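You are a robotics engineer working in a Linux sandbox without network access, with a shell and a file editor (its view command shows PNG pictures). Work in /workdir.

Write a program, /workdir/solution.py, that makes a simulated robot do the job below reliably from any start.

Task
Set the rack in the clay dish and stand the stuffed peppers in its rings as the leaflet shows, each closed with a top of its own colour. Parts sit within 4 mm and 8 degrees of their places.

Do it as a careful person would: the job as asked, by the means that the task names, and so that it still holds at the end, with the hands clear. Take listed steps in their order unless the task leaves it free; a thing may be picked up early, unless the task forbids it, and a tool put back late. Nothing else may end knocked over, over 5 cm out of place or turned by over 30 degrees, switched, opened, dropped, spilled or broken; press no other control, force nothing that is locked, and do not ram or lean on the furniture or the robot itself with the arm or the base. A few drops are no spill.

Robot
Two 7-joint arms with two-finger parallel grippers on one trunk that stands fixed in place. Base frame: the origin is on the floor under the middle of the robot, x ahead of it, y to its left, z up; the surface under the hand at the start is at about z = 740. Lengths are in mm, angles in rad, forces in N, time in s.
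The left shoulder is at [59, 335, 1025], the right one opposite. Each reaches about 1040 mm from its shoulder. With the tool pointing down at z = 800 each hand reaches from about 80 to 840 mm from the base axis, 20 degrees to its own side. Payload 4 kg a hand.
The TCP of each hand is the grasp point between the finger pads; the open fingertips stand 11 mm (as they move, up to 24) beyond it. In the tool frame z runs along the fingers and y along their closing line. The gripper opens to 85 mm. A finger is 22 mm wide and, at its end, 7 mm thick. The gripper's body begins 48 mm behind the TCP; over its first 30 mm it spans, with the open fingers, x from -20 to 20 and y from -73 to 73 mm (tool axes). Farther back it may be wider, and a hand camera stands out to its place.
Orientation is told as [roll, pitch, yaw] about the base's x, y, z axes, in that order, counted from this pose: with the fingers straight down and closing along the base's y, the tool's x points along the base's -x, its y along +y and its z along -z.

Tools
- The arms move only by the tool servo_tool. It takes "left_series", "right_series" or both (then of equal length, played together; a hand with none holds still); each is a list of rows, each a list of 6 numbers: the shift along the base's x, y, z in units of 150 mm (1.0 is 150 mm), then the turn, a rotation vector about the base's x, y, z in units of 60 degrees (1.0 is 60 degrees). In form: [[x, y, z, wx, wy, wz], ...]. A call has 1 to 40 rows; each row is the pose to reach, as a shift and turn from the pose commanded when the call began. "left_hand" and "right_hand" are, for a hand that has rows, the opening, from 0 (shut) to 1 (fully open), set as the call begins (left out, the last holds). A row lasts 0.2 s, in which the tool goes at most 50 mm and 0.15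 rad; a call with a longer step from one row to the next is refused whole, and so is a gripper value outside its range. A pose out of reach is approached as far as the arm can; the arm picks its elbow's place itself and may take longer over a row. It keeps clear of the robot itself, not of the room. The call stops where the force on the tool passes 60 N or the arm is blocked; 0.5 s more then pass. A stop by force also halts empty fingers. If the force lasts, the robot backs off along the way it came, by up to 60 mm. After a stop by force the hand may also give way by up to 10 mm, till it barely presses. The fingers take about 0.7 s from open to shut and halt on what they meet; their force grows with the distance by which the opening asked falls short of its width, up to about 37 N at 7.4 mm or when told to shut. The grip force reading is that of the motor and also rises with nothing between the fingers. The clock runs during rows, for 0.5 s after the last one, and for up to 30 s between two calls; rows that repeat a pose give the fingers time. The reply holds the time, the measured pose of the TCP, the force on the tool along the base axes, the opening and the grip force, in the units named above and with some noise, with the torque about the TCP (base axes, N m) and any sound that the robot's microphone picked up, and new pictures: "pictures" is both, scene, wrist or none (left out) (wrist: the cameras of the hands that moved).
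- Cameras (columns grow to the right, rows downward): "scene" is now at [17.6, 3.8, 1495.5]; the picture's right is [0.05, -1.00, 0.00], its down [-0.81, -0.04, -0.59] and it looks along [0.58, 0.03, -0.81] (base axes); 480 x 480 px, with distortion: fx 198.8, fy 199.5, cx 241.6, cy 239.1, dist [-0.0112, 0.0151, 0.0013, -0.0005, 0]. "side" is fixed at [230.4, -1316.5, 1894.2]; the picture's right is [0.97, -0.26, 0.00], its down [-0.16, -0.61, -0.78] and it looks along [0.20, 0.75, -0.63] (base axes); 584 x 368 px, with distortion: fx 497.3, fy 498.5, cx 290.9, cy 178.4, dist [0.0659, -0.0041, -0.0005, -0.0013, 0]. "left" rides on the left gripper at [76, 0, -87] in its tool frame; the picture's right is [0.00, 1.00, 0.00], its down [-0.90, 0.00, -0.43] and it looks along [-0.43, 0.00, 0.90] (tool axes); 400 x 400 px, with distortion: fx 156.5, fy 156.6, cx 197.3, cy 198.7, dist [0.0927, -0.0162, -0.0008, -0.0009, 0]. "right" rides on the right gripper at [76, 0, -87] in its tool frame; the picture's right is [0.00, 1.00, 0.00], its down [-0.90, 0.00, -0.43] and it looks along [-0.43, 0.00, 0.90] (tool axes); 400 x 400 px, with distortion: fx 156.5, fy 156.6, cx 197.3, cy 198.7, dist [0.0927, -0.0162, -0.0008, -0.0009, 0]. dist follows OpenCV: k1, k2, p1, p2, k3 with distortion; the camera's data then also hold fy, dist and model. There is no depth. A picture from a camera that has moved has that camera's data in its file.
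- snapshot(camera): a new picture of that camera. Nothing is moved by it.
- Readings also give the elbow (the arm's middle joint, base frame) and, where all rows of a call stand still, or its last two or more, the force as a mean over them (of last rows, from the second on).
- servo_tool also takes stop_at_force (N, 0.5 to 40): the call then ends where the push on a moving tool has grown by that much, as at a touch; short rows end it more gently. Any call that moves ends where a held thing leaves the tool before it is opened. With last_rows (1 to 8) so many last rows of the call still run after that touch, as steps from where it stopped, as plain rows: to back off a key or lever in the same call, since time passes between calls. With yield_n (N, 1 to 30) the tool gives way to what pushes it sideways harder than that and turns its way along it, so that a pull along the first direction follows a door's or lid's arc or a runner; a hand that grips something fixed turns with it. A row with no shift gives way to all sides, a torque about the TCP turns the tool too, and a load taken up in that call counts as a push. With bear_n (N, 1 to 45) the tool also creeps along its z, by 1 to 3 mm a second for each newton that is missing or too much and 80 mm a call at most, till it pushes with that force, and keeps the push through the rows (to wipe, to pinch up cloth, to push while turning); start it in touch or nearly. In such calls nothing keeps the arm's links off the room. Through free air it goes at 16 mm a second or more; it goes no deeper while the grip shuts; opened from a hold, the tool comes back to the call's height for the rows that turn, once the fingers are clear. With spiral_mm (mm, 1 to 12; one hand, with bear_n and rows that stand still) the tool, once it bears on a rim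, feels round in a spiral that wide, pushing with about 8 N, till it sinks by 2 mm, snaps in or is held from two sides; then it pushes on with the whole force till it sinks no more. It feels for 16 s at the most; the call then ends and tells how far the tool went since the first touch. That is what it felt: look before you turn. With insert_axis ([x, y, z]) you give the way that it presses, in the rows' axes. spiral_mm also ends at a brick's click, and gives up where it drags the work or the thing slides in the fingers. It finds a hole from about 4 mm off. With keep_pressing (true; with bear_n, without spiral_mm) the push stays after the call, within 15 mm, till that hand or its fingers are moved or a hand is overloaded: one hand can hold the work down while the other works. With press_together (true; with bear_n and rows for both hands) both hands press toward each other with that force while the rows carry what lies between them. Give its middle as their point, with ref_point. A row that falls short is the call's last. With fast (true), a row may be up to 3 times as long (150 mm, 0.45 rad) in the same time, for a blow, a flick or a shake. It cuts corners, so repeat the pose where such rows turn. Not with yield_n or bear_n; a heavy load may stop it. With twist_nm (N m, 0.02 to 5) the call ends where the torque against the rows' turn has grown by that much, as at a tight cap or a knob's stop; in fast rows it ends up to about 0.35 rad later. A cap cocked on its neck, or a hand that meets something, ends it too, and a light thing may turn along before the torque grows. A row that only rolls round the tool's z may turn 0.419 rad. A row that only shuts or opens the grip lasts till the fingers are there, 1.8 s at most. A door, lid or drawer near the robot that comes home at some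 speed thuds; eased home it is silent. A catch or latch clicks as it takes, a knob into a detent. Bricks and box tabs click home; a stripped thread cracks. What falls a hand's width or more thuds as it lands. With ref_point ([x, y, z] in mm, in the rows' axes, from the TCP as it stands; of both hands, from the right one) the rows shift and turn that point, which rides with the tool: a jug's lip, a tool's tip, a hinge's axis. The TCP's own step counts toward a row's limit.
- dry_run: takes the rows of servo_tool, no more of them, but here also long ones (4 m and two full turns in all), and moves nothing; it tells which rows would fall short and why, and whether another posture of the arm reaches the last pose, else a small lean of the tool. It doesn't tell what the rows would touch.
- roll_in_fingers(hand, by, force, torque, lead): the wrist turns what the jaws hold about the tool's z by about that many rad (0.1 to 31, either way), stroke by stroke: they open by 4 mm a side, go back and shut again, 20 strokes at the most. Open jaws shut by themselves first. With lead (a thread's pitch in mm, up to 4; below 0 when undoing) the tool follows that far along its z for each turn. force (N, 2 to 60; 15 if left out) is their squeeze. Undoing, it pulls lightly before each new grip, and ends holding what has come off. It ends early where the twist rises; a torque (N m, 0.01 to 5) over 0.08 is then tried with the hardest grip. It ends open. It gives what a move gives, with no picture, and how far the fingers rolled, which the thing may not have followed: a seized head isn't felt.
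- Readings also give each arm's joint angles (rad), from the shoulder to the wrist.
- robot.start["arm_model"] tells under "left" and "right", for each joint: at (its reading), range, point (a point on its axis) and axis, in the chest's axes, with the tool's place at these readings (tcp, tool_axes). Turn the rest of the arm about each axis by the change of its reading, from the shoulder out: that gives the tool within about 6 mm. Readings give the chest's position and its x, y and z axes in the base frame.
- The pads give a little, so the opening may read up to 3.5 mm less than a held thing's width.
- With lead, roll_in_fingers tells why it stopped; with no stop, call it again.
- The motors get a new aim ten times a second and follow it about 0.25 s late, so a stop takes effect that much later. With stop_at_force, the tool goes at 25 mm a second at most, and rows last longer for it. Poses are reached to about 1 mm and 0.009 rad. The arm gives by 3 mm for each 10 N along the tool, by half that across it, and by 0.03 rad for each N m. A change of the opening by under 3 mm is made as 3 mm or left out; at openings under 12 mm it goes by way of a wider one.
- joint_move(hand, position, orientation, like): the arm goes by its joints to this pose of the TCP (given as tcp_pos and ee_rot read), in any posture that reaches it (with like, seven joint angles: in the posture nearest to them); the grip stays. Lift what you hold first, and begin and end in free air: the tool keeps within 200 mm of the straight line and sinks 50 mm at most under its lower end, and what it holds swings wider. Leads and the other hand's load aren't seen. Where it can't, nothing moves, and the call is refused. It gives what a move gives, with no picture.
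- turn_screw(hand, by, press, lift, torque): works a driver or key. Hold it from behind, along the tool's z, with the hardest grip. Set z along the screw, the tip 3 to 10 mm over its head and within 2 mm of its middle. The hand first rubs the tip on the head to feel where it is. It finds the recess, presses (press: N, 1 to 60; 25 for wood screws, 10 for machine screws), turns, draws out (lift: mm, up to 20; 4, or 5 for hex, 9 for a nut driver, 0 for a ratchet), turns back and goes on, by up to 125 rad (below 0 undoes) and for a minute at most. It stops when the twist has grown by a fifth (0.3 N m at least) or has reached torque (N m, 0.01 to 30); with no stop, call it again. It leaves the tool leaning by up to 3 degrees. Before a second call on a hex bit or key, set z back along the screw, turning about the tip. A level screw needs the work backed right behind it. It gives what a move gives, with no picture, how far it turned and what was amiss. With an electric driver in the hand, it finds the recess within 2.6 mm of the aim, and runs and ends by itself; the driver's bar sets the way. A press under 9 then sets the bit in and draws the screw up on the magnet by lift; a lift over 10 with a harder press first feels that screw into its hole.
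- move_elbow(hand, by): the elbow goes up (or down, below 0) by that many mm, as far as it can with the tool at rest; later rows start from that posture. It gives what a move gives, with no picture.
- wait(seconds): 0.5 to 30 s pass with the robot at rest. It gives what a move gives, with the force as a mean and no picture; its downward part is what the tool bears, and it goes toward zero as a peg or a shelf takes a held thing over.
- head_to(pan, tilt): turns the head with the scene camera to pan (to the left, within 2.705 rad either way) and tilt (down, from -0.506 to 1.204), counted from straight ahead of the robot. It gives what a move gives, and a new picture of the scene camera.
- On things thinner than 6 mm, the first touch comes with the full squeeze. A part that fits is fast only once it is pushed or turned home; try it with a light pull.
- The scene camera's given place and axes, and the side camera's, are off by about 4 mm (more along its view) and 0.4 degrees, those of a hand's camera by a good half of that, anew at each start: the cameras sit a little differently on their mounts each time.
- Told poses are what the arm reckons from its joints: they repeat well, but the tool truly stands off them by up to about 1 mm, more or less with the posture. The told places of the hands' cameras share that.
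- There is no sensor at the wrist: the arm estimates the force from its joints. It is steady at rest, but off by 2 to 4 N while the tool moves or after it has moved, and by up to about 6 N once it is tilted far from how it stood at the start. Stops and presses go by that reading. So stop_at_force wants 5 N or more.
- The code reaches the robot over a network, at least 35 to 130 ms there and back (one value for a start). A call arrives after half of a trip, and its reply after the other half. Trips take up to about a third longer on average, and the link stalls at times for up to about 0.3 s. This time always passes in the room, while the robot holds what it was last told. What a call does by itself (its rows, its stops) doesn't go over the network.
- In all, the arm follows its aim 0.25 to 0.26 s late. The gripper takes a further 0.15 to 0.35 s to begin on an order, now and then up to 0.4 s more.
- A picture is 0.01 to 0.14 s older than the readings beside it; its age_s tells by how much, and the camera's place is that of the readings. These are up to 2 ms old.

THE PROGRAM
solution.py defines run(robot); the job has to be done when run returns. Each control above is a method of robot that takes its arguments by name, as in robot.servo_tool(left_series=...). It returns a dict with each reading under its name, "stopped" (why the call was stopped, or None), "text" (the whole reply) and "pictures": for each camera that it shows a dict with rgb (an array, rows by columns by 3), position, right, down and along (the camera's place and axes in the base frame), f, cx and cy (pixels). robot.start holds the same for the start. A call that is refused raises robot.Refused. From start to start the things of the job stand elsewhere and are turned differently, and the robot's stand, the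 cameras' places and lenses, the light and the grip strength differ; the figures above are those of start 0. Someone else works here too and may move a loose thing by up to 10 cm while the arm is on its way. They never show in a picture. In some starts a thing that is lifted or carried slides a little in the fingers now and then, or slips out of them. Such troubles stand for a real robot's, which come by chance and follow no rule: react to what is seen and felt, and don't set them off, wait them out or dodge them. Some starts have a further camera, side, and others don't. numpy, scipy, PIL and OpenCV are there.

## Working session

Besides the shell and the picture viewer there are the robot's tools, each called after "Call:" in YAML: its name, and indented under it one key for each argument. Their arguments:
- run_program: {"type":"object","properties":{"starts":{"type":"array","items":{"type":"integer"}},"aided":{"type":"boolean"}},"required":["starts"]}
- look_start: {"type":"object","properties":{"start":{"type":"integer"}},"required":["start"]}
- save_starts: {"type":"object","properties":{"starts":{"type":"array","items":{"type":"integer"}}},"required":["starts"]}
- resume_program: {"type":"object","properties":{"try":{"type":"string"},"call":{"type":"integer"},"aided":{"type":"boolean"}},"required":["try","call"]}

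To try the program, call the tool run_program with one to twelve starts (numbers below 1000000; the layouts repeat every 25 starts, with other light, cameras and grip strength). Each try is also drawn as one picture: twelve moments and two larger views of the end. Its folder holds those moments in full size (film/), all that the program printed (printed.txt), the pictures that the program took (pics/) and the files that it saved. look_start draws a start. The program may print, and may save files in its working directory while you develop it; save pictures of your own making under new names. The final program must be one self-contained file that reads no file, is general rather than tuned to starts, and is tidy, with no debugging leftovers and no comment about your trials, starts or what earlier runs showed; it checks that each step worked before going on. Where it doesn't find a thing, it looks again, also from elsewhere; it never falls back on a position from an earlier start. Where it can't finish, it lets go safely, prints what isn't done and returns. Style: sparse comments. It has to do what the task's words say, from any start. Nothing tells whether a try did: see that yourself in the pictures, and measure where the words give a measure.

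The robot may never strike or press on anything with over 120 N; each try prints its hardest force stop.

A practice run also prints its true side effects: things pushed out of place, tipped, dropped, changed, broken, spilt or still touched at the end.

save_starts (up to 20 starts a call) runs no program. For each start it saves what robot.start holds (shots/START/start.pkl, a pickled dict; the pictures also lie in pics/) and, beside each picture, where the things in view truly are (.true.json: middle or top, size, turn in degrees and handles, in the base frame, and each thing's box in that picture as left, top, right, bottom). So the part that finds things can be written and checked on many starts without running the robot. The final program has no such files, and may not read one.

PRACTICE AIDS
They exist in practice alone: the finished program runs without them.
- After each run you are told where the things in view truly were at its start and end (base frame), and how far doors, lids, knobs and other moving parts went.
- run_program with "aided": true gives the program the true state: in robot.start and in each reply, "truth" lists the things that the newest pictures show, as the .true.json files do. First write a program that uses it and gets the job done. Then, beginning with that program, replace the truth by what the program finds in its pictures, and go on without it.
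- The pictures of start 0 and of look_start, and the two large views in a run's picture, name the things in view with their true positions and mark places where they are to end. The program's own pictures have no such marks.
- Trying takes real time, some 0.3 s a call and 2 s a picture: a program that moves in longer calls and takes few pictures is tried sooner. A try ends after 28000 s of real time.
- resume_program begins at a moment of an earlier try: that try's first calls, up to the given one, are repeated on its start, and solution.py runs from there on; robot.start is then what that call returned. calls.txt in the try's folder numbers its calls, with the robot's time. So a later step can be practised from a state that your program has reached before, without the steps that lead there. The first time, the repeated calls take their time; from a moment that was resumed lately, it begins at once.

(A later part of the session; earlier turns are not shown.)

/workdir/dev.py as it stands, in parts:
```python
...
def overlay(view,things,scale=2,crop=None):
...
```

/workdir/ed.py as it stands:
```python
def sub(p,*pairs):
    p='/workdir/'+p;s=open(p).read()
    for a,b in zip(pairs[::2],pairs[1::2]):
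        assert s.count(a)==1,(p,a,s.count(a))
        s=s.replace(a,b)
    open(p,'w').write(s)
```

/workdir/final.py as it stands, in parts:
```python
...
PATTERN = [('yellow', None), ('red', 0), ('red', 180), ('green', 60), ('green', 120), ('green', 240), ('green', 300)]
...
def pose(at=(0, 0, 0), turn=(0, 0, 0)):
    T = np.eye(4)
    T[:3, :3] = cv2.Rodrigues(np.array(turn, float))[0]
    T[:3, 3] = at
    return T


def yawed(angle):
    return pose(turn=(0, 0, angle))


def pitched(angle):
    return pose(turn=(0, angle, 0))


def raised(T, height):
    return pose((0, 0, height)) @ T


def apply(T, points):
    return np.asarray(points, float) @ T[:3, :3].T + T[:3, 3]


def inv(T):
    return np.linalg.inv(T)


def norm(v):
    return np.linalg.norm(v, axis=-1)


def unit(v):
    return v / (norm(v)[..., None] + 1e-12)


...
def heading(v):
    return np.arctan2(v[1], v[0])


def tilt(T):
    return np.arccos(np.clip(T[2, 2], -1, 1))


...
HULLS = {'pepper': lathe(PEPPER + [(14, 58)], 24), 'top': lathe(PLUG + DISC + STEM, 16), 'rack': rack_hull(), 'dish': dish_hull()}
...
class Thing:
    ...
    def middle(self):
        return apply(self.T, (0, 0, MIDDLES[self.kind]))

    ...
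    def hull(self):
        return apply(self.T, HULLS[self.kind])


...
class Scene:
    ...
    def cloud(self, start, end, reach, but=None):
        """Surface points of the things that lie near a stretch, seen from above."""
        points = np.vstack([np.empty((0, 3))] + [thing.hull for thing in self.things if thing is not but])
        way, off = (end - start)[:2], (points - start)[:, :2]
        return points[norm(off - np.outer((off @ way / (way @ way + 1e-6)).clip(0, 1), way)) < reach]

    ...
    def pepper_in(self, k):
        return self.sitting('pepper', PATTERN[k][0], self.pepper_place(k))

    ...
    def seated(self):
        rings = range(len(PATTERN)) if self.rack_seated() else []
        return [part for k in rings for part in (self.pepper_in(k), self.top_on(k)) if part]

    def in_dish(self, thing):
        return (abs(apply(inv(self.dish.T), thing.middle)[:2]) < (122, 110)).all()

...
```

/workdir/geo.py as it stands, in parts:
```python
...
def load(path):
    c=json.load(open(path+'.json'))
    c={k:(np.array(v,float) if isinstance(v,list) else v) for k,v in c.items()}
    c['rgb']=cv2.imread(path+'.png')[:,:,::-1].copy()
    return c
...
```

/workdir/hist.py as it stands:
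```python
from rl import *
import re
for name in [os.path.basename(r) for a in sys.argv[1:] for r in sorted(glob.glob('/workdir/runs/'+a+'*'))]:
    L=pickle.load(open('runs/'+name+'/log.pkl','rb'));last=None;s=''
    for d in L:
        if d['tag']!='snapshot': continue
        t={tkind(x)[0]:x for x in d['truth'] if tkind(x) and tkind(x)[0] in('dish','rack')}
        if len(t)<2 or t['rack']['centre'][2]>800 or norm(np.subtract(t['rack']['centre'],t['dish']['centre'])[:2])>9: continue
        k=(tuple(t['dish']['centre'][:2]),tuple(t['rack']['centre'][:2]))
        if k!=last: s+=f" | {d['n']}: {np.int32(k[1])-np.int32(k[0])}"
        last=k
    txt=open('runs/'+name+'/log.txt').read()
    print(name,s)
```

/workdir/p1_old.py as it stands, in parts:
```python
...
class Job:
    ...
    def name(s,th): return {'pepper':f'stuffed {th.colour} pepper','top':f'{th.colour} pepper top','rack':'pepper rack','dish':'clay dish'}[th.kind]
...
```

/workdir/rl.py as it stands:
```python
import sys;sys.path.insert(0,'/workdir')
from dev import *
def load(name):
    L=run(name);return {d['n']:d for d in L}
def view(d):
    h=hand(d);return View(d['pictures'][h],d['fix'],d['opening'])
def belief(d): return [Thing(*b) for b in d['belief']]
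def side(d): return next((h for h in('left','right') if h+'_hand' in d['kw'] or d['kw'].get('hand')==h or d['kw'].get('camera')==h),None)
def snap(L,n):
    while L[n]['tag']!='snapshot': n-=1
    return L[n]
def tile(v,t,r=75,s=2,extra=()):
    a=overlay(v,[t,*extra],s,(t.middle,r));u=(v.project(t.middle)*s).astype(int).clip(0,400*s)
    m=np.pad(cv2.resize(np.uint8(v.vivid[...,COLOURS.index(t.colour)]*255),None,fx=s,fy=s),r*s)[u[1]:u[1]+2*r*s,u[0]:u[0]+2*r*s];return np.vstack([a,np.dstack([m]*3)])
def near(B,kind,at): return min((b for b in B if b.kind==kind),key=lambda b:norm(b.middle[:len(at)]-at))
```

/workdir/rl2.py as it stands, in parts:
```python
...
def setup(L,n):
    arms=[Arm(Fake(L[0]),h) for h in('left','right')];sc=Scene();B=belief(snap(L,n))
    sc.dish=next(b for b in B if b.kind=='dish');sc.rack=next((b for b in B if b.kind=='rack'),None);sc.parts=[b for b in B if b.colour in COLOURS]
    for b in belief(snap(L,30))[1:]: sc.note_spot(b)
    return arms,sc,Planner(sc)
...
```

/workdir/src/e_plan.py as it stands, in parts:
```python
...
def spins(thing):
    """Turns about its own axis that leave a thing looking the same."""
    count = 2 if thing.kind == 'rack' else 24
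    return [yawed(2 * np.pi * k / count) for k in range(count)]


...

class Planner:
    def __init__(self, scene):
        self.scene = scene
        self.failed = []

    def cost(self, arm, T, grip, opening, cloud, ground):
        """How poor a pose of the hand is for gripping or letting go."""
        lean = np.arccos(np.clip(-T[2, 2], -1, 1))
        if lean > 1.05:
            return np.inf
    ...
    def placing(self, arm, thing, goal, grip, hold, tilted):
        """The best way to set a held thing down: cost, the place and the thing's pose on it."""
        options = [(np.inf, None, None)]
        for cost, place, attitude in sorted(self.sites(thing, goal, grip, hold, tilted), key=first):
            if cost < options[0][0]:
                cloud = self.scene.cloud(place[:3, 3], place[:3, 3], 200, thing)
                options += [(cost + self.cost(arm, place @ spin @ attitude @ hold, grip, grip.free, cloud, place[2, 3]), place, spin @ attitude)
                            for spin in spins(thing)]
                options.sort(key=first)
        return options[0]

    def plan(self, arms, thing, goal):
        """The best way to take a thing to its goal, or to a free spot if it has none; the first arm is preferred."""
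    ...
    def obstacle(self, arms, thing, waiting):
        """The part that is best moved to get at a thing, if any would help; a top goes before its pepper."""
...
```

Call:
run_program:
  starts: [150,151,153,155,156,157,158,159,160,161]
  aided: true

```text
start 150: the program ran to its end; ended at 874 s after 595 calls; force stops 0; side effects: none; picture: runs/028_start150/film.png
truly, at the start (base frame, mm): clay dish middle [650.0, 75.0, 772.0], turned -90.0 degrees; pepper rack middle [733.0, 363.0, 790.0], turned -90.0 degrees; stuffed yellow pepper middle [643.0, -210.0, 782.0], turned -90.0 degrees; yellow pepper top middle [487.0, 380.0, 757.0], turned 39.0 degrees; stuffed red pepper middle [643.0, -125.0, 782.0], turned -53.0 degrees; red pepper top middle [556.0, -391.0, 757.0], turned -173.0 degrees; stuffed red pepper middle [809.0, -326.0, 782.0], turned -112.0 degrees; red pepper top middle [475.0, 190.0, 757.0], turned 27.0 degrees; stuffed green pepper middle [725.0, -125.0, 782.0], turned 21.0 degrees; green pepper top middle [486.0, 106.0, 757.0], turned 126.0 degrees; stuffed green pepper middle [643.0, -295.0, 782.0], turned 58.0 degrees; green pepper top middle [521.0, -223.0, 769.0], turned -163.0 degrees; stuffed green pepper middle [725.0, -210.0, 782.0], turned 95.0 degrees; green pepper top middle [571.0, 284.0, 769.0], turned -55.0 degrees; stuffed green pepper middle [727.0, -315.0, 782.0], turned -114.0 degrees; green pepper top middle [805.0, -101.0, 769.0], turned 118.0 degrees
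truly, at the end (base frame, mm): clay dish middle [650.0, 75.0, 772.0], turned -90.0 degrees; pepper rack middle [650.0, 75.0, 797.0], turned -90.0 degrees; stuffed yellow pepper middle [650.0, 74.0, 789.0], turned -104.0 degrees; yellow pepper top middle [648.0, 76.0, 830.0], turned 104.0 degrees; stuffed red pepper middle [649.0, 143.0, 789.0], turned -91.0 degrees; red pepper top middle [649.0, 6.0, 830.0], turned -64.0 degrees; stuffed red pepper middle [649.0, 6.0, 789.0], turned -26.0 degrees; red pepper top middle [649.0, 145.0, 830.0], turned 30.0 degrees; stuffed green pepper middle [590.0, 110.0, 789.0], turned 26.0 degrees; green pepper top middle [591.0, 110.0, 830.0], turned 124.0 degrees; stuffed green pepper middle [592.0, 40.0, 789.0], turned 89.0 degrees; green pepper top middle [707.0, 109.0, 830.0], turned -131.0 degrees; stuffed green pepper middle [709.0, 110.0, 789.0], turned 97.0 degrees; green pepper top middle [591.0, 42.0, 830.0], turned -128.0 degrees; stuffed green pepper middle [708.0, 40.0, 789.0], turned -82.0 degrees; green pepper top middle [709.0, 42.0, 830.0], turned 92.0 degrees
Looking again: the green pepper is not in the fingers.
Looking again: the green pepper is not in the fingers.

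start 151: the program ran to its end; ended at 732 s after 492 calls; force stops 0; side effects: none; picture: runs/028_start151/film.png
truly, at the start (base frame, mm): clay dish middle [650.0, 125.0, 772.0], turned -90.0 degrees; pepper rack middle [733.0, 413.0, 790.0], turned -90.0 degrees; stuffed yellow pepper middle [643.0, -160.0, 782.0], turned -90.0 degrees; yellow pepper top middle [497.0, 425.0, 757.0], turned -2.0 degrees; stuffed red pepper middle [643.0, -75.0, 782.0], turned -53.0 degrees; red pepper top middle [479.0, -216.0, 757.0], turned 120.0 degrees; stuffed red pepper middle [743.0, -242.0, 782.0], turned -117.0 degrees; red pepper top middle [577.0, 371.0, 769.0], turned 153.0 degrees; stuffed green pepper middle [725.0, -75.0, 782.0], turned 21.0 degrees; green pepper top middle [468.0, -132.0, 757.0], turned 59.0 degrees; stuffed green pepper middle [643.0, -245.0, 782.0], turned 58.0 degrees; green pepper top middle [537.0, -141.0, 769.0], turned -105.0 degrees; stuffed green pepper middle [746.0, -155.0, 782.0], turned -122.0 degrees; green pepper top middle [506.0, 513.0, 763.0], turned -26.0 degrees; stuffed green pepper middle [835.0, -191.0, 782.0], turned 124.0 degrees; green pepper top middle [807.0, -75.0, 769.0], turned -132.0 degrees
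truly, at the end (base frame, mm): clay dish middle [650.0, 125.0, 772.0], turned -90.0 degrees; pepper rack middle [649.0, 127.0, 797.0], turned -90.0 degrees; stuffed yellow pepper middle [649.0, 125.0, 789.0], turned -116.0 degrees; yellow pepper top middle [649.0, 125.0, 830.0], turned -21.0 degrees; stuffed red pepper middle [649.0, 193.0, 789.0], turned -98.0 degrees; red pepper top middle [649.0, 57.0, 830.0], turned -141.0 degrees; stuffed red pepper middle [650.0, 58.0, 789.0], turned -30.0 degrees; red pepper top middle [650.0, 195.0, 830.0], turned -178.0 degrees; stuffed green pepper middle [590.0, 161.0, 789.0], turned 11.0 degrees; green pepper top middle [590.0, 93.0, 830.0], turned -9.0 degrees; stuffed green pepper middle [709.0, 162.0, 789.0], turned 143.0 degrees; green pepper top middle [590.0, 161.0, 830.0], turned -11.0 degrees; stuffed green pepper middle [591.0, 93.0, 789.0], turned -114.0 degrees; green pepper top middle [708.0, 161.0, 830.0], turned 66.0 degrees; stuffed green pepper middle [709.0, 93.0, 789.0], turned 139.0 degrees; green pepper top middle [710.0, 92.0, 830.0], turned -138.0 degrees

start 153: the program ran to its end; ended at 728 s after 488 calls; force stops 0; side effects: none; picture: runs/028_start153/film.png
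truly, at the start (base frame, mm): clay dish middle [650.0, 75.0, 772.0], turned -90.0 degrees; pepper rack middle [733.0, 363.0, 790.0], turned -90.0 degrees; stuffed yellow pepper middle [645.0, -109.0, 782.0], turned 75.0 degrees; yellow pepper top middle [506.0, 452.0, 763.0], turned -26.0 degrees; stuffed red pepper middle [838.0, -305.0, 782.0], turned -97.0 degrees; red pepper top middle [539.0, -311.0, 769.0], turned 169.0 degrees; stuffed red pepper middle [725.0, -295.0, 782.0], turned -16.0 degrees; red pepper top middle [487.0, 257.0, 757.0], turned -33.0 degrees; stuffed green pepper middle [725.0, -125.0, 782.0], turned 21.0 degrees; green pepper top middle [630.0, -390.0, 757.0], turned 12.0 degrees; stuffed green pepper middle [643.0, -295.0, 782.0], turned 58.0 degrees; green pepper top middle [475.0, 56.0, 757.0], turned 90.0 degrees; stuffed green pepper middle [725.0, -210.0, 782.0], turned 95.0 degrees; green pepper top middle [535.0, 356.0, 769.0], turned 142.0 degrees; stuffed green pepper middle [809.0, -168.0, 782.0], turned -144.0 degrees; green pepper top middle [816.0, -93.0, 769.0], turned 107.0 degrees
truly, at the end (base frame, mm): clay dish middle [650.0, 75.0, 772.0], turned -90.0 degrees; pepper rack middle [649.0, 75.0, 797.0], turned -90.0 degrees; stuffed yellow pepper middle [649.0, 75.0, 789.0], turned 86.0 degrees; yellow pepper top middle [648.0, 75.0, 830.0], turned -151.0 degrees; stuffed red pepper middle [648.0, 6.0, 789.0], turned -11.0 degrees; red pepper top middle [650.0, 6.0, 830.0], turned -88.0 degrees; stuffed red pepper middle [649.0, 144.0, 789.0], turned 105.0 degrees; red pepper top middle [650.0, 143.0, 830.0], turned -44.0 degrees; stuffed green pepper middle [590.0, 109.0, 789.0], turned 39.0 degrees; green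 pepper top middle [708.0, 109.0, 830.0], turned -17.0 degrees; stuffed green pepper middle [708.0, 109.0, 789.0], turned 131.0 degrees; green pepper top middle [591.0, 110.0, 830.0], turned 73.0 degrees; stuffed green pepper middle [591.0, 41.0, 789.0], turned 116.0 degrees; green pepper top middle [709.0, 42.0, 830.0], turned -173.0 degrees; stuffed green pepper middle [708.0, 40.0, 789.0], turned -135.0 degrees; green pepper top middle [590.0, 42.0, 830.0], turned 54.0 degrees

start 155: the program ran to its end; ended at 814 s after 523 calls; force stops 0; side effects: none; picture: runs/028_start155/film.png
truly, at the start (base frame, mm): clay dish middle [705.0, 60.0, 772.0], turned -177.0 degrees; pepper rack middle [783.0, 313.0, 790.0], turned -90.0 degrees; stuffed yellow pepper middle [693.0, -260.0, 782.0], turned -90.0 degrees; yellow pepper top middle [611.0, 401.0, 769.0], turned 111.0 degrees; stuffed red pepper middle [691.0, -157.0, 782.0], turned 36.0 degrees; red pepper top middle [537.0, -195.0, 757.0], turned -135.0 degrees; stuffed red pepper middle [775.0, -345.0, 782.0], turned -16.0 degrees; red pepper top middle [539.0, 408.0, 757.0], turned -23.0 degrees; stuffed green pepper middle [775.0, -259.0, 782.0], turned 125.0 degrees; green pepper top middle [573.0, -299.0, 769.0], turned -80.0 degrees; stuffed green pepper middle [855.0, -373.0, 782.0], turned -12.0 degrees; green pepper top middle [552.0, -401.0, 757.0], turned 8.0 degrees; stuffed green pepper middle [699.0, -431.0, 762.0], turned -166.0 degrees; green pepper top middle [551.0, 268.0, 762.0], turned 7.0 degrees; stuffed green pepper middle [857.0, -260.0, 782.0], turned 132.0 degrees; green pepper top middle [849.0, -189.0, 769.0], turned -3.0 degrees
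truly, at the end (base frame, mm): clay dish middle [705.0, 60.0, 772.0], turned -177.0 degrees; pepper rack middle [705.0, 61.0, 797.0], turned -177.0 degrees; stuffed yellow pepper middle [705.0, 61.0, 789.0], turned -101.0 degrees; yellow pepper top middle [705.0, 62.0, 830.0], turned 15.0 degrees; stuffed red pepper middle [773.0, 64.0, 789.0], turned 98.0 degrees; red pepper top middle [774.0, 64.0, 830.0], turned -49.0 degrees; stuffed red pepper middle [637.0, 57.0, 789.0], turned -16.0 degrees; red pepper top middle [637.0, 57.0, 830.0], turned -61.0 degrees; stuffed green pepper middle [737.0, 122.0, 789.0], turned 143.0 degrees; green pepper top middle [674.0, 0.0, 830.0], turned 18.0 degrees; stuffed green pepper middle [673.0, 2.0, 789.0], turned 81.0 degrees; green pepper top middle [741.0, 4.0, 830.0], turned -18.0 degrees; stuffed green pepper middle [741.0, 5.0, 789.0], turned 63.0 degrees; green pepper top middle [736.0, 121.0, 830.0], turned -119.0 degrees; stuffed green pepper middle [669.0, 119.0, 789.0], turned 176.0 degrees; green pepper top middle [667.0, 119.0, 830.0], turned -16.0 degrees
Looking again: the red top has moved.

start 156: the program ran to its end; ended at 857 s after 568 calls; force stops 0; side effects: none; picture: runs/028_start156/film.png
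truly, at the start (base frame, mm): clay dish middle [650.0, 175.0, 772.0], turned -90.0 degrees; pepper rack middle [733.0, 463.0, 790.0], turned -90.0 degrees; stuffed yellow pepper middle [643.0, -110.0, 782.0], turned -90.0 degrees; yellow pepper top middle [489.0, 259.0, 757.0], turned 78.0 degrees; stuffed red pepper middle [643.0, -25.0, 782.0], turned -53.0 degrees; red pepper top middle [611.0, -269.0, 757.0], turned 166.0 degrees; stuffed red pepper middle [767.0, -219.0, 782.0], turned -98.0 degrees; red pepper top middle [526.0, 545.0, 769.0], turned 80.0 degrees; stuffed green pepper middle [725.0, -25.0, 782.0], turned 21.0 degrees; green pepper top middle [502.0, -144.0, 760.0], turned -55.0 degrees; stuffed green pepper middle [685.0, -202.0, 782.0], turned 100.0 degrees; green pepper top middle [525.0, -230.0, 769.0], turned 93.0 degrees; stuffed green pepper middle [725.0, -110.0, 782.0], turned 95.0 degrees; green pepper top middle [483.0, 397.0, 757.0], turned 169.0 degrees; stuffed green pepper middle [832.0, -129.0, 782.0], turned 142.0 degrees; green pepper top middle [807.0, -25.0, 769.0], turned -132.0 degrees
truly, at the end (base frame, mm): clay dish middle [650.0, 175.0, 772.0], turned -90.0 degrees; pepper rack middle [649.0, 176.0, 797.0], turned -90.0 degrees; stuffed yellow pepper middle [649.0, 175.0, 789.0], turned -115.0 degrees; yellow pepper top middle [649.0, 176.0, 830.0], turned 79.0 degrees; stuffed red pepper middle [649.0, 244.0, 789.0], turned 83.0 degrees; red pepper top middle [651.0, 108.0, 830.0], turned 128.0 degrees; stuffed red pepper middle [650.0, 107.0, 789.0], turned -12.0 degrees; red pepper top middle [648.0, 245.0, 830.0], turned -18.0 degrees; stuffed green pepper middle [591.0, 208.0, 789.0], turned 12.0 degrees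; green pepper top middle [710.0, 143.0, 830.0], turned -73.0 degrees; stuffed green pepper middle [708.0, 209.0, 789.0], turned 47.0 degrees; green pepper top middle [707.0, 209.0, 830.0], turned 142.0 degrees; stuffed green pepper middle [591.0, 141.0, 789.0], turned 108.0 degrees; green pepper top middle [591.0, 210.0, 830.0], turned 149.0 degrees; stuffed green pepper middle [709.0, 141.0, 789.0], turned 151.0 degrees; green pepper top middle [591.0, 142.0, 830.0], turned -138.0 degrees

start 157: the program ran to its end; ended at 868 s after 552 calls; force stops 0; side effects: none; picture: runs/028_start157/film.png
truly, at the start (base frame, mm): clay dish middle [650.0, 75.0, 772.0], turned -90.0 degrees; pepper rack middle [782.0, 409.0, 784.0], turned -179.0 degrees; stuffed yellow pepper middle [643.0, -210.0, 782.0], turned -90.0 degrees; yellow pepper top middle [535.0, 333.0, 769.0], turned -54.0 degrees; stuffed red pepper middle [643.0, -125.0, 782.0], turned -53.0 degrees; red pepper top middle [532.0, -354.0, 763.0], turned 168.0 degrees; stuffed red pepper middle [719.0, -326.0, 782.0], turned -89.0 degrees; red pepper top middle [469.0, 245.0, 757.0], turned 15.0 degrees; stuffed green pepper middle [821.0, -326.0, 782.0], turned 5.0 degrees; green pepper top middle [481.0, -60.0, 757.0], turned -63.0 degrees; stuffed green pepper middle [643.0, -295.0, 782.0], turned 58.0 degrees; green pepper top middle [488.0, -249.0, 757.0], turned 37.0 degrees; stuffed green pepper middle [725.0, -210.0, 782.0], turned 95.0 degrees; green pepper top middle [491.0, 447.0, 757.0], turned -161.0 degrees; stuffed green pepper middle [839.0, -253.0, 782.0], turned -123.0 degrees; green pepper top middle [813.0, -153.0, 769.0], turned -31.0 degrees
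truly, at the end (base frame, mm): clay dish middle [650.0, 75.0, 772.0], turned -90.0 degrees; pepper rack middle [649.0, 75.0, 797.0], turned 90.0 degrees; stuffed yellow pepper middle [650.0, 75.0, 789.0], turned -106.0 degrees; yellow pepper top middle [648.0, 75.0, 830.0], turned -170.0 degrees; stuffed red pepper middle [650.0, 6.0, 789.0], turned 35.0 degrees; red pepper top middle [650.0, 145.0, 830.0], turned -49.0 degrees; stuffed red pepper middle [648.0, 144.0, 789.0], turned 43.0 degrees; red pepper top middle [650.0, 6.0, 830.0], turned 90.0 degrees; stuffed green pepper middle [591.0, 41.0, 789.0], turned 36.0 degrees; green pepper top middle [710.0, 110.0, 830.0], turned 15.0 degrees; stuffed green pepper middle [591.0, 109.0, 789.0], turned 68.0 degrees; green pepper top middle [589.0, 40.0, 830.0], turned -32.0 degrees; stuffed green pepper middle [708.0, 41.0, 789.0], turned 81.0 degrees; green pepper top middle [591.0, 109.0, 830.0], turned 159.0 degrees; stuffed green pepper middle [709.0, 110.0, 789.0], turned -106.0 degrees; green pepper top middle [707.0, 40.0, 830.0], turned -52.0 degrees
Looking again: the red pepper is not where it was.
Looking again: the yellow top is not in the fingers.

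start 158: the program ran to its end; ended at 760 s after 496 calls; force stops 0; side effects: none; picture: runs/028_start158/film.png
truly, at the start (base frame, mm): clay dish middle [653.0, 139.0, 772.0], turned 1.0 degrees; pepper rack middle [733.0, 463.0, 790.0], turned -90.0 degrees; stuffed yellow pepper middle [643.0, -110.0, 782.0], turned -90.0 degrees; yellow pepper top middle [577.0, 337.0, 769.0], turned 69.0 degrees; stuffed red pepper middle [643.0, -25.0, 782.0], turned -53.0 degrees; red pepper top middle [501.0, -198.0, 760.0], turned 148.0 degrees; stuffed red pepper middle [715.0, -237.0, 782.0], turned 89.0 degrees; red pepper top middle [498.0, 382.0, 757.0], turned -97.0 degrees; stuffed green pepper middle [832.0, -129.0, 782.0], turned 162.0 degrees; green pepper top middle [465.0, 110.0, 757.0], turned 78.0 degrees; stuffed green pepper middle [643.0, -195.0, 782.0], turned 58.0 degrees; green pepper top middle [501.0, -76.0, 762.0], turned 118.0 degrees; stuffed green pepper middle [731.0, -146.0, 782.0], turned -80.0 degrees; green pepper top middle [506.0, 520.0, 763.0], turned 5.0 degrees; stuffed green pepper middle [809.0, -19.0, 782.0], turned -3.0 degrees; green pepper top middle [816.0, -238.0, 769.0], turned 67.0 degrees
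truly, at the end (base frame, mm): clay dish middle [653.0, 139.0, 772.0], turned 1.0 degrees; pepper rack middle [654.0, 137.0, 797.0], turned -179.0 degrees; stuffed yellow pepper middle [653.0, 135.0, 789.0], turned -112.0 degrees; yellow pepper top middle [653.0, 136.0, 830.0], turned 106.0 degrees; stuffed red pepper middle [722.0, 138.0, 789.0], turned -31.0 degrees; red pepper top middle [586.0, 134.0, 830.0], turned 162.0 degrees; stuffed red pepper middle [586.0, 135.0, 789.0], turned 76.0 degrees; red pepper top middle [721.0, 138.0, 830.0], turned -28.0 degrees; stuffed green pepper middle [688.0, 79.0, 789.0], turned -149.0 degrees; green pepper top middle [685.0, 197.0, 830.0], turned 89.0 degrees; stuffed green pepper middle [620.0, 77.0, 789.0], turned 74.0 degrees; green pepper top middle [617.0, 195.0, 830.0], turned -129.0 degrees; stuffed green pepper middle [617.0, 195.0, 789.0], turned -43.0 degrees; green pepper top middle [687.0, 78.0, 830.0], turned -153.0 degrees; stuffed green pepper middle [685.0, 196.0, 789.0], turned -48.0 degrees; green pepper top middle [619.0, 76.0, 830.0], turned 89.0 degrees

start 159: the program ran to its end; ended at 834 s after 522 calls; force stops 0; side effects: none; picture: runs/028_start159/film.png
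truly, at the start (base frame, mm): clay dish middle [650.0, 175.0, 772.0], turned -90.0 degrees; pepper rack middle [733.0, 463.0, 790.0], turned -90.0 degrees; stuffed yellow pepper middle [817.0, -208.0, 782.0], turned -69.0 degrees; yellow pepper top middle [491.0, 327.0, 757.0], turned 71.0 degrees; stuffed red pepper middle [648.0, -98.0, 782.0], turned 174.0 degrees; red pepper top middle [499.0, -194.0, 760.0], turned -152.0 degrees; stuffed red pepper middle [734.0, -211.0, 782.0], turned -147.0 degrees; red pepper top middle [598.0, 448.0, 769.0], turned -14.0 degrees; stuffed green pepper middle [716.0, -42.0, 782.0], turned -94.0 degrees; green pepper top middle [477.0, 47.0, 757.0], turned 126.0 degrees; stuffed green pepper middle [643.0, -195.0, 782.0], turned 58.0 degrees; green pepper top middle [476.0, -83.0, 757.0], turned 121.0 degrees; stuffed green pepper middle [725.0, -110.0, 782.0], turned 95.0 degrees; green pepper top middle [525.0, 550.0, 769.0], turned 145.0 degrees; stuffed green pepper middle [807.0, -110.0, 782.0], turned 132.0 degrees; green pepper top middle [807.0, -25.0, 769.0], turned -132.0 degrees
truly, at the end (base frame, mm): clay dish middle [650.0, 175.0, 772.0], turned -90.0 degrees; pepper rack middle [650.0, 177.0, 797.0], turned -90.0 degrees; stuffed yellow pepper middle [650.0, 176.0, 789.0], turned 12.0 degrees; yellow pepper top middle [650.0, 174.0, 830.0], turned 57.0 degrees; stuffed red pepper middle [650.0, 244.0, 789.0], turned 115.0 degrees; red pepper top middle [650.0, 108.0, 830.0], turned -130.0 degrees; stuffed red pepper middle [651.0, 108.0, 789.0], turned -82.0 degrees; red pepper top middle [650.0, 246.0, 830.0], turned -9.0 degrees; stuffed green pepper middle [591.0, 211.0, 789.0], turned -144.0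 degrees; green pepper top middle [590.0, 210.0, 830.0], turned -150.0 degrees; stuffed green pepper middle [709.0, 210.0, 789.0], turned 75.0 degrees; green pepper top middle [591.0, 142.0, 830.0], turned 156.0 degrees; stuffed green pepper middle [592.0, 141.0, 789.0], turned 88.0 degrees; green pepper top middle [708.0, 211.0, 830.0], turned 38.0 degrees; stuffed green pepper middle [710.0, 142.0, 789.0], turned 151.0 degrees; green pepper top middle [709.0, 142.0, 830.0], turned -174.0 degrees
Looking again: the green pepper is not where it was.

start 160: the program ran to its end; ended at 1589 s after 1036 calls; force stops 0; side effects: none; picture: runs/028_start160/film.png
truly, at the start (base frame, mm): clay dish middle [673.0, -32.0, 772.0], turned -8.0 degrees; pepper rack middle [747.0, 284.0, 790.0], turned 89.0 degrees; stuffed yellow pepper middle [643.0, -310.0, 782.0], turned -90.0 degrees; yellow pepper top middle [558.0, 266.0, 769.0], turned 37.0 degrees; stuffed red pepper middle [643.0, -225.0, 782.0], turned -53.0 degrees; red pepper top middle [500.0, -420.0, 760.0], turned 15.0 degrees; stuffed red pepper middle [771.0, -401.0, 782.0], turned 44.0 degrees; red pepper top middle [496.0, 189.0, 757.0], turned 63.0 degrees; stuffed green pepper middle [725.0, -225.0, 782.0], turned 21.0 degrees; green pepper top middle [483.0, -196.0, 757.0], turned -104.0 degrees; stuffed green pepper middle [643.0, -395.0, 782.0], turned 58.0 degrees; green pepper top middle [612.0, -478.0, 757.0], turned -152.0 degrees; stuffed green pepper middle [725.0, -310.0, 782.0], turned 95.0 degrees; green pepper top middle [503.0, 349.0, 762.0], turned -115.0 degrees; stuffed green pepper middle [807.0, -310.0, 782.0], turned 132.0 degrees; green pepper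 top middle [801.0, -195.0, 769.0], turned -180.0 degrees
truly, at the end (base frame, mm): clay dish middle [673.0, -32.0, 772.0], turned -8.0 degrees; pepper rack middle [673.0, -32.0, 797.0], turned -7.0 degrees; stuffed yellow pepper middle [673.0, -31.0, 789.0], turned -76.0 degrees; yellow pepper top middle [671.0, -31.0, 830.0], turned 77.0 degrees; stuffed red pepper middle [740.0, -42.0, 789.0], turned -10.0 degrees; red pepper top middle [604.0, -23.0, 830.0], turned 156.0 degrees; stuffed red pepper middle [605.0, -23.0, 789.0], turned 72.0 degrees; red pepper top middle [739.0, -42.0, 830.0], turned -21.0 degrees; stuffed green pepper middle [715.0, 23.0, 789.0], turned 80.0 degrees; green pepper top middle [645.0, 31.0, 830.0], turned -174.0 degrees; stuffed green pepper middle [632.0, -86.0, 789.0], turned 129.0 degrees; green pepper top middle [631.0, -86.0, 830.0], turned -98.0 degrees; stuffed green pepper middle [643.0, -225.0, 774.0], turned 104.0 degrees; green pepper top middle [503.0, 349.0, 762.0], turned -115.0 degrees; stuffed green pepper middle [646.0, 32.0, 789.0], turned -179.0 degrees; green pepper top middle [714.0, 22.0, 830.0], turned -175.0 degrees
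Looking again: the red pepper is not in the fingers.
Looking again: the green pepper is not in the fingers.
Not done: stand a green pepper in ring 7.
Not done: close the green pepper in ring 7.

start 161: the program ran to its end; ended at 771 s after 514 calls; force stops 0; side effects: none; picture: runs/028_start161/film.png
truly, at the start (base frame, mm): clay dish middle [650.0, 175.0, 772.0], turned -90.0 degrees; pepper rack middle [733.0, 463.0, 790.0], turned -90.0 degrees; stuffed yellow pepper middle [643.0, -110.0, 782.0], turned -90.0 degrees; yellow pepper top middle [526.0, 351.0, 769.0], turned -96.0 degrees; stuffed red pepper middle [649.0, 1.0, 782.0], turned 172.0 degrees; red pepper top middle [502.0, -182.0, 760.0], turned -23.0 degrees; stuffed red pepper middle [725.0, -195.0, 782.0], turned -16.0 degrees; red pepper top middle [502.0, 505.0, 762.0], turned -114.0 degrees; stuffed green pepper middle [725.0, -25.0, 782.0], turned 21.0 degrees; green pepper top middle [475.0, 183.0, 757.0], turned 157.0 degrees; stuffed green pepper middle [638.0, -218.0, 782.0], turned -113.0 degrees; green pepper top middle [482.0, -6.0, 757.0], turned -168.0 degrees; stuffed green pepper middle [725.0, -110.0, 782.0], turned 95.0 degrees; green pepper top middle [585.0, 577.0, 769.0], turned 161.0 degrees; stuffed green pepper middle [844.0, -206.0, 782.0], turned -102.0 degrees; green pepper top middle [816.0, -44.0, 769.0], turned -54.0 degrees
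truly, at the end (base frame, mm): clay dish middle [650.0, 175.0, 772.0], turned -90.0 degrees; pepper rack middle [651.0, 174.0, 797.0], turned -90.0 degrees; stuffed yellow pepper middle [650.0, 174.0, 789.0], turned -105.0 degrees; yellow pepper top middle [650.0, 174.0, 830.0], turned -118.0 degrees; stuffed red pepper middle [651.0, 242.0, 789.0], turned 154.0 degrees; red pepper top middle [650.0, 105.0, 830.0], turned -11.0 degrees; stuffed red pepper middle [650.0, 106.0, 789.0], turned -97.0 degrees; red pepper top middle [651.0, 242.0, 830.0], turned 140.0 degrees; stuffed green pepper middle [590.0, 209.0, 789.0], turned 78.0 degrees; green pepper top middle [591.0, 208.0, 830.0], turned 161.0 degrees; stuffed green pepper middle [710.0, 141.0, 789.0], turned -43.0 degrees; green pepper top middle [592.0, 140.0, 830.0], turned 177.0 degrees; stuffed green pepper middle [592.0, 141.0, 789.0], turned 105.0 degrees; green pepper top middle [710.0, 208.0, 830.0], turned 118.0 degrees; stuffed green pepper middle [711.0, 208.0, 789.0], turned -73.0 degrees; green pepper top middle [711.0, 141.0, 830.0], turned -82.0 degrees
Looking again: the wire rack has moved.
```

```bash
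cd /workdir; python ev.py 028; python hist.py 028; sed -n '/SETBACK the green pepper/,$p' runs/028_start160/log.txt | grep -v "track 0\|feel_to\|measure True" | cut -c1-330 | head -30
```

```text
028_start153 rack [-1.   0.   6.5] max p-dish 2.1 p-rack 1.3 t-p 2.2 t-dish 2.0 tilt 0.0 z 830.0-830.0 end real 734.81 []
028_start151 rack [-1.   2.   6.5] max p-dish 2.8 p-rack 2.4 t-p 2.2 t-dish 2.3 tilt 0.0 z 830.0-830.0 end real 753.05 []
028_start158 rack [ 1.  -2.   6.5] max p-dish 4.0 p-rack 2.3 t-p 1.4 t-dish 4.1 tilt 0.0 z 830.0-830.0 end real 757.11 []
028_start161 rack [ 1.  -1.   6.5] max p-dish 2.1 p-rack 1.9 t-p 1.4 t-dish 1.8 tilt 0.0 z 830.0-830.0 end real 772.28 ['28']
028_start157 rack [-1.   0.   6.5] max p-dish 2.1 p-rack 1.3 t-p 2.2 t-dish 2.4 tilt 0.0 z 830.0-830.0 end real 834.02 ['78', '272']
028_start155 rack [0.  1.  6.5] max p-dish 3.1 p-rack 2.2 t-p 2.2 t-dish 2.0 tilt 0.0 z 830.0-830.0 end real 813.59 ['314']
028_start159 rack [0.  2.  6.5] max p-dish 1.8 p-rack 2.2 t-p 2.0 t-dish 2.6 tilt 0.0 z 830.0-830.0 end real 823.77 ['102']
028_start156 rack [-1.   1.   6.5] max p-dish 1.3 p-rack 2.5 t-p 2.2 t-dish 2.6 tilt 0.0 z 830.0-830.0 end real 849.89 []
028_start150 rack [0.  0.  6.5] max p-dish 1.5 p-rack 1.5 t-p 2.8 t-dish 2.2 tilt 0.0 z 830.0-830.0 end real 879.79 ['166', '204']
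028_start160 rack [0.  0.  6.5] max p-dish 67.3 p-rack 68.3 t-p 2.0 t-dish 68.3 tilt 0.0 z 830.0-830.0 end real 1454.30 ['114', '201']
mean [-0.19  0.07  0.03 -0.23 -0.26  0.12 -0.45  0.18] sd [0.84 1.31 0.86 0.89 0.97 1.03 0.98 1.39]
028_start150  | 43: [0 1] | 123: [0 0]
028_start151  | 43: [0 1] | 152: [-1  1] | 156: [-1  2]
028_start153  | 43: [-2  0] | 174: [-1  0]
028_start155  | 42: [0 1]
028_start156  | 43: [-1  1]
028_start157  | 42: [-1  0]
028_start158  | 43: [ 0 -2] | 72: [ 1 -2]
028_start159  | 41: [0 1] | 182: [0 2]
028_start160  | 42: [0 0]
028_start161  | 71: [ 1 -1]
[201] !!! SETBACK the green pepper is not in the fingers
[223] signs 10 0.77 green pepper at [ 748. -261.  784.] tilt 133 err [-4.9  8.2  8.7] true tilt 83; 0.66 green top at [ 777. -276.  790.] tilt 48 err [-24.4 -80.6  20.5] true tilt 0; 0.45 green top at [ 753. -236.  770.] tilt 95 err [-48.1 -40.6   0.7] true tilt 0
[223] update 10 16 missing {} real t 473.18
[223] === green pepper goal t 370.70
[231] plan 2.29 right 47 0.32 True
[249] === green pepper goal t 417.30
[257] plan 0.62 right 47 0.16 True
[268] track 1.00 1 1.00 0.86 clay dish at [672. -29. 772.] tilt 0 err [-1.4  3.1 -0. ] true tilt 0
[275] === green pepper goal t 455.00
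[282] plan inf None None None True
[282] plan 44.10 right 35 1.60 False
[289] track FAIL 1 0.20 0.44 green pepper at [ 753. -266.  825.] tilt 54 err [ 2.3  3.  -2.4] true tilt 83
[289] track FAIL 1 0.18 0.18 green pepper at [ 754. -265.  824.] tilt 37 err [ 3.4  3.8 -3.4] true tilt 83
[305] === green pepper goal t 503.30
[314] plan inf None None None True
[314] plan 43.62 right 35 1.44 False
[338] === green pepper goal t 551.80
[347] plan inf None None None True
[347] plan 43.69 right 35 1.44 False
[356] track FAIL 1 0.13 0.21 green pepper at [ 644. -224.  852.] tilt 56 err [ 1.5  1.3 -2.2] true tilt 83
[356] track FAIL 1 0.18 0.11 green pepper at [ 645. -223.  851.] tilt 39 err [ 3.   1.6 -3.1] true tilt 83
[371] === green pepper goal t 600.40
[380] plan inf None None None True
[380] plan 43.66 right 35 1.44 False
[404] === green pepper goal t 653.10
[413] plan inf None None None True
[413] plan 43.68 right 35 1.44 False
[422] track FAIL 1 0.17 0.21 green pepper at [ 644. -223.  852.] tilt 57 err [ 1.   0.4 -1.9] true tilt 83
[422] track FAIL 1 0.15 0.11 green pepper at [ 645. -222.  851.] tilt 40 err [ 2.3  0.6 -2.8] true tilt 83
[422] track FAIL 1 0.21 0.55 green pepper at [ 643. -222.  858.] tilt 130 err [-0.1  1.   4.5] true tilt 83
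```

```bash
cd /workdir && cat rl2.py && python - <<'E'
from rl2 import *
L=load('028_start160')
for n in(284,316,349,382,415):
    d=snap(L,n);B=belief(d);p=[b for b in B if b.kind=='pepper' and tilt(b.T)>1][0];print(n,p.middle,p.T[:3,2])
d=snap(L,282);v=view(d);d2=snap(L,347);cv2.imwrite('pics/x.png',np.hstack([overlay(v,[b for b in belief(d) if b.kind=='pepper'],1.5),overlay(view(d2),[b for b in belief(d2) if b.kind=='pepper'],1.5)]))
E
```

```text
from rl import *
for _f in sorted(glob.glob('/workdir/src/[d-f]*.py')): exec(compile(open(_f).read(),_f,'exec'))
class Fake:
    def __init__(s,st): s.start=st
def setup(L,n):
    arms=[Arm(Fake(L[0]),h) for h in('left','right')];sc=Scene();B=belief(snap(L,n))
    sc.dish=next(b for b in B if b.kind=='dish');sc.rack=next((b for b in B if b.kind=='rack'),None);sc.parts=[b for b in B if b.colour in COLOURS]
    for b in belief(snap(L,30))[1:]: sc.note_spot(b)
    return arms,sc,Planner(sc)
def show(p): return (round(p.cost,1),p.arm and p.arm.name,p.grip and p.grip.height)
284 [ 754.05 -265.33  775.32] [0.75 0.65 0.12]
316 [ 642.34 -219.91  775.63] [0.96 0.27 0.12]
349 [ 644.08 -223.48  774.67] [0.96 0.26 0.08]
382 [ 643.86 -219.24  775.35] [0.96 0.28 0.08]
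415 [ 644.7  -221.71  775.03] [0.96 0.27 0.09]
```

View /workdir/pics/x.png

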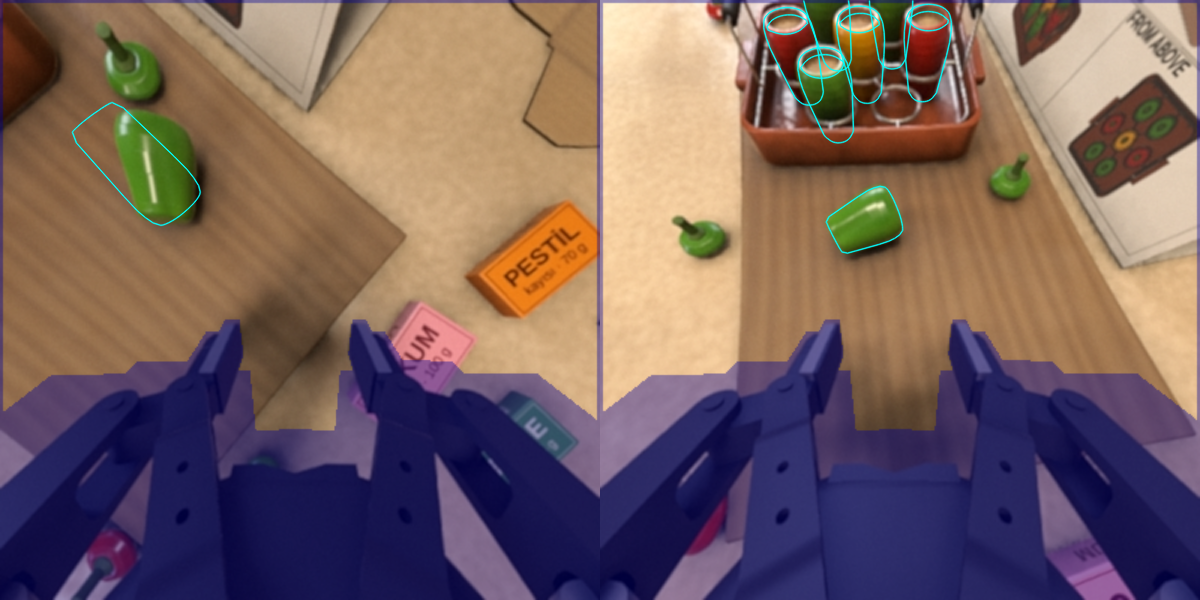

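```bash
cd /workdir && python - <<'E'
from ed import sub
sub('src/e_plan.py','''                options += [(cost + self.cost(arm, place @ spin @ attitude @ hold, grip, grip.free, cloud, place[2, 3]), place, spin @ attitude)
                            for spin in spins(thing)]
                options.sort(key=first)
''','''                for local in (spin @ attitude for spin in spins(thing)):
                    effort = self.cost(arm, place @ local @ hold, grip, grip.free, cloud, place[2, 3])
                    options.append((cost + effort + facing_cost(place @ local), place, local))
                options.sort(key=first)
''','''class Planner:
''','''def facing_cost(T):
    """A part that is left lying should point at the robot, since it is taken from that end."""
    return 8 * (tilt(T) > 1) * (1 + T[:2, 2] @ unit(T[:2, 3]))


class Planner:
''')
E
cat > t_lying.py <<'E'
from rl2 import *
import time
from multiprocessing import Pool
CASES=[('028_start160',282),('028_start150',230),('028_start155',160),('028_start158',215),('028_start159',130)]
def one(a):
    (name,n),seed=a;L=load(name);arms,sc,pl=setup(L,n);rng=np.random.default_rng(seed);out=[]
    for _ in range(int(sys.argv[2])):
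        arms,sc,pl=setup(L,n);kind=sys.argv[1]
        k=next(k for k in range(7) if not sc.pepper_in(k)) if kind=='pepper' else 0
        th=next(p for p in sc.parts if p.kind==kind and p.colour==PATTERN[k][0] and p not in sc.seated())
        goal=partial(sc.pepper_place,k) if kind=='pepper' else partial(sc.top_place,0,sc.pepper_in(0))
        lean=1.45 if kind=='pepper' else rng.choice([1.05,2.1,np.pi-.01])
        while True:
            at=np.array([rng.uniform(470,830),rng.uniform(-350,300)+sc.dish.middle[1]-75,0]);T=pose(at)@yawed(rng.uniform(0,6.3))@pitched(lean)
            th.T=raised(T,752-apply(T,HULLS[kind])[:,2].min());c=sc.cloud(th.middle,th.middle,70,th)
            if not sc.in_dish(th) and (not len(c) or norm(c[:,None]-th.hull[::4]).min()>3): break
        s=f'{name[4:]} {th.middle[:2].round()} {np.degrees(heading(th.T[:3,2])):.0f} {lean:.1f}:';order=sorted(arms,key=lambda a:-a.side*th.middle[1])
        for i in range(5):
            g=goal;p=pl.plan(order,th,g)
            if p.cost>25:
                q=pl.plan(order,th,None)
                if q.cost<p.cost-10: p,g=q,None
            if p.cost==np.inf: s+=' BLOCKED '+str(pl.obstacle(order,th,()));break
            s+=f' {p.cost:.0f}{"G" if g else "a"}{p.grip.height}'
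            if g: break
            c,place,local=pl.placing(p.arm,th,None,p.grip,p.hold,tilt(th.T));th.T=place@local
            if kind=='top' and tilt(th.T)<1: th.T=place
        else: s+=' LOOP'
        out.append(s)
    return out
if __name__=='__main__':
    with Pool(2) as P: R=sum(P.map(one,[(c,i) for i,c in enumerate(CASES)]),[])
    for s in R:
        if 'LOOP' in s or 'BLOCKED' in s or s.split(':')[1].count('a')>1: print(s)
    print(Counter(s.split(':')[1].count('a') for s in R if 'LOOP' not in s and 'BLOCKED' not in s),len(R))
E
time OMP_NUM_THREADS=1 OPENBLAS_NUM_THREADS=1 python t_lying.py pepper 12
```

```text
start160 [838.  76.] 1 1.4: 52a35 8a35 4G47
start160 [805. -36.] -125 1.4: BLOCKED None
start158 [687. 260.] 155 1.4: BLOCKED None
start159 [841.  79.] -8 1.4: 52a35 8a35 0G47
start159 [ 781. -158.] -45 1.4: 66a47 13a35 2G47
start159 [831. 207.] 48 1.4: 54a35 8a35 0G47
Counter({0: 29, 1: 25, 2: 4}) 60
real	1m9.639s
user	1m55.660s
sys	0m0.285s
```

```bash
cd /workdir && python - <<'E'
from ed import sub
sub('t_lying.py',"""            if not sc.in_dish(th) and (not len(c) or norm(c[:,None]-th.hull[::4]).min()>3): break
""","""            def gap():
                q=abs(apply(inv(sc.dish.T),th.hull));wall=norm((q[:,:2]-(98,86)).clip(0))-20;ear=norm(np.c_[(q[:,:2]-(132,33)).clip(0),(33-q[:,2]).clip(0)])
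                return min(wall[q[:,2]<41].min(),ear.min())
            if gap()<.5: continue
            if len(sys.argv)>3:
                while gap()>1: th.T=pose(unit((sc.dish.middle-th.middle)*(1,1,0))*max(gap()/2,.5))@th.T
            c=np.vstack([p.hull for p in sc.parts if p is not th])
            if norm(c[::2,None]-th.hull[::4]).min()>5: break
""")
E
export OMP_NUM_THREADS=1 OPENBLAS_NUM_THREADS=1; time python t_lying.py pepper 12 wall
```

```text
start160 [528.  44.] -31 1.4: 47a35 10a47 3G47
start160 [828.  69.] 1 1.4: 52a35 8a35 4G47
start160 [530.  44.] -76 1.4: BLOCKED None
start150 [724. -66.] -162 1.4: BLOCKED None
start150 [679. -86.] -57 1.4: BLOCKED red pepper
start150 [710. -68.] 174 1.4: BLOCKED None
start150 [746. -63.] -147 1.4: BLOCKED None
start155 [557.  13.] -97 1.4: BLOCKED None
start155 [600. 186.] 170 1.4: BLOCKED None
start155 [618. 195.] -146 1.4: BLOCKED None
start158 [651.   1.] 156 1.4: 53a30 12a35 3G47
start158 [707.   9.] 1 1.4: 51a30 12a35 3G47
start158 [757.   2.] 113 1.4: 45a35 12a35 3G47
start158 [725.   8.] 173 1.4: 51a30 12a35 3G47
start159 [790. 105.] -8 1.4: 52a35 8a35 0G47
start159 [635. 336.] -25 1.4: BLOCKED None
start159 [788. 200.] 48 1.4: BLOCKED None
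start159 [684.  23.] -24 1.4: BLOCKED green pepper
Counter({1: 26, 0: 16, 2: 7}) 60
real	1m18.834s
user	2m27.469s
sys	0m0.356s
```

```bash
cd /workdir && export OMP_NUM_THREADS=1 OPENBLAS_NUM_THREADS=1; time python t_lying.py top 12; python t_lying.py top 8 wall
```

```text
start160 [ 567. -429.] 6 3.1: BLOCKED None
start160 [756. 133.] -141 2.1: BLOCKED None
start160 [666. 152.] -66 3.1: BLOCKED None
start160 [471. 102.] 12 3.1: BLOCKED None
start160 [533. 106.] -165 3.1: BLOCKED None
start160 [ 578. -181.] 10 3.1: BLOCKED None
start160 [ 806. -223.] -154 3.1: BLOCKED None
start160 [500.  86.] -76 3.1: BLOCKED None
start160 [564. 118.] 21 2.1: BLOCKED None
start150 [ 820. -258.] -18 2.1: BLOCKED None
start150 [ 570. -244.] -10 3.1: BLOCKED None
start150 [513.  48.] -80 2.1: BLOCKED None
start150 [699. 250.] 14 2.1: BLOCKED None
start150 [777.  37.] 94 3.1: BLOCKED None
start150 [ 745. -260.] -64 2.1: BLOCKED green pepper
start150 [ 539. -296.] -51 3.1: BLOCKED None
start155 [ 490. -186.] -123 3.1: BLOCKED None
start155 [ 716. -110.] 68 3.1: BLOCKED None
start155 [ 749. -157.] -26 3.1: BLOCKED None
start155 [684. 196.] 158 3.1: BLOCKED None
start155 [ 548. -299.] 14 3.1: BLOCKED None
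start155 [639. 212.] -59 2.1: BLOCKED None
start155 [609. 269.] -146 3.1: BLOCKED None
start158 [504.  -5.] 173 3.1: BLOCKED None
start158 [583. 293.] -149 3.1: BLOCKED None
start158 [750. 290.] 37 2.1: BLOCKED None
start158 [ 727. -103.] -46 2.1: BLOCKED None
start158 [ 691. -159.] 65 3.1: BLOCKED None
start158 [817. 119.] -141 3.1: BLOCKED None
start158 [547. 272.] 46 3.1: BLOCKED None
start159 [654. 385.] 29 3.1: BLOCKED None
start159 [689.  -5.] -71 3.1: BLOCKED None
start159 [791.  99.] -34 2.1: BLOCKED None
start159 [603. 381.] -25 3.1: BLOCKED None
start159 [809. 184.] 48 3.1: BLOCKED None
start159 [693. 357.] -150 2.1: BLOCKED None
start159 [788.  -1.] -93 3.1: BLOCKED None
Counter({0: 12, 1: 11}) 60
start160 [ 639. -153.] 6 3.1: BLOCKED None
start160 [733.  88.] -141 2.1: BLOCKED None
start160 [667.  98.] -66 3.1: BLOCKED None
start160 [543.  54.] 12 3.1: BLOCKED None
start160 [551.  89.] -165 3.1: BLOCKED None
start160 [ 598. -148.] 10 3.1: BLOCKED None
start160 [639. 102.] -6 1.1: BLOCKED None
start150 [720. -62.] -18 2.1: BLOCKED None
start150 [595. -60.] -61 2.1: BLOCKED None
start150 [632. -67.] 95 2.1: BLOCKED None
start150 [613. -70.] -10 3.1: BLOCKED None
start150 [523.  50.] -80 2.1: BLOCKED None
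start150 [689. 215.] 14 2.1: BLOCKED None
start155 [593. -67.] -123 3.1: BLOCKED None
start155 [689. -64.] 156 1.1: BLOCKED None
start155 [713. -66.] 68 3.1: BLOCKED None
start155 [730. -65.] -26 3.1: BLOCKED None
start155 [712. -62.] 38 1.1: BLOCKED None
start155 [577. 170.] -115 2.1: BLOCKED None
start155 [696. -66.] -174 2.1: BLOCKED None
start155 [685. 187.] 158 3.1: BLOCKED None
start158 [529.  20.] 173 3.1: BLOCKED None
start158 [596. 264.] -149 3.1: BLOCKED None
start158 [707.  16.] 33 1.1: BLOCKED None
start158 [713.  15.] -133 2.1: BLOCKED None
start158 [735. 266.] 37 2.1: BLOCKED None
start158 [690.  15.] -46 2.1: BLOCKED None
start158 [668.  12.] 65 3.1: BLOCKED None
start159 [653. 323.] 29 3.1: BLOCKED None
start159 [681.  28.] -71 3.1: BLOCKED None
start159 [773. 109.] -34 2.1: BLOCKED None
start159 [616. 323.] -25 3.1: BLOCKED None
start159 [776. 182.] 48 3.1: BLOCKED None
start159 [619.  37.] -172 2.1: BLOCKED None
start159 [684. 319.] -150 2.1: BLOCKED None
Counter({0: 3, 1: 2}) 40
real	1m3.673s
user	2m0.586s
sys	0m0.266s
```

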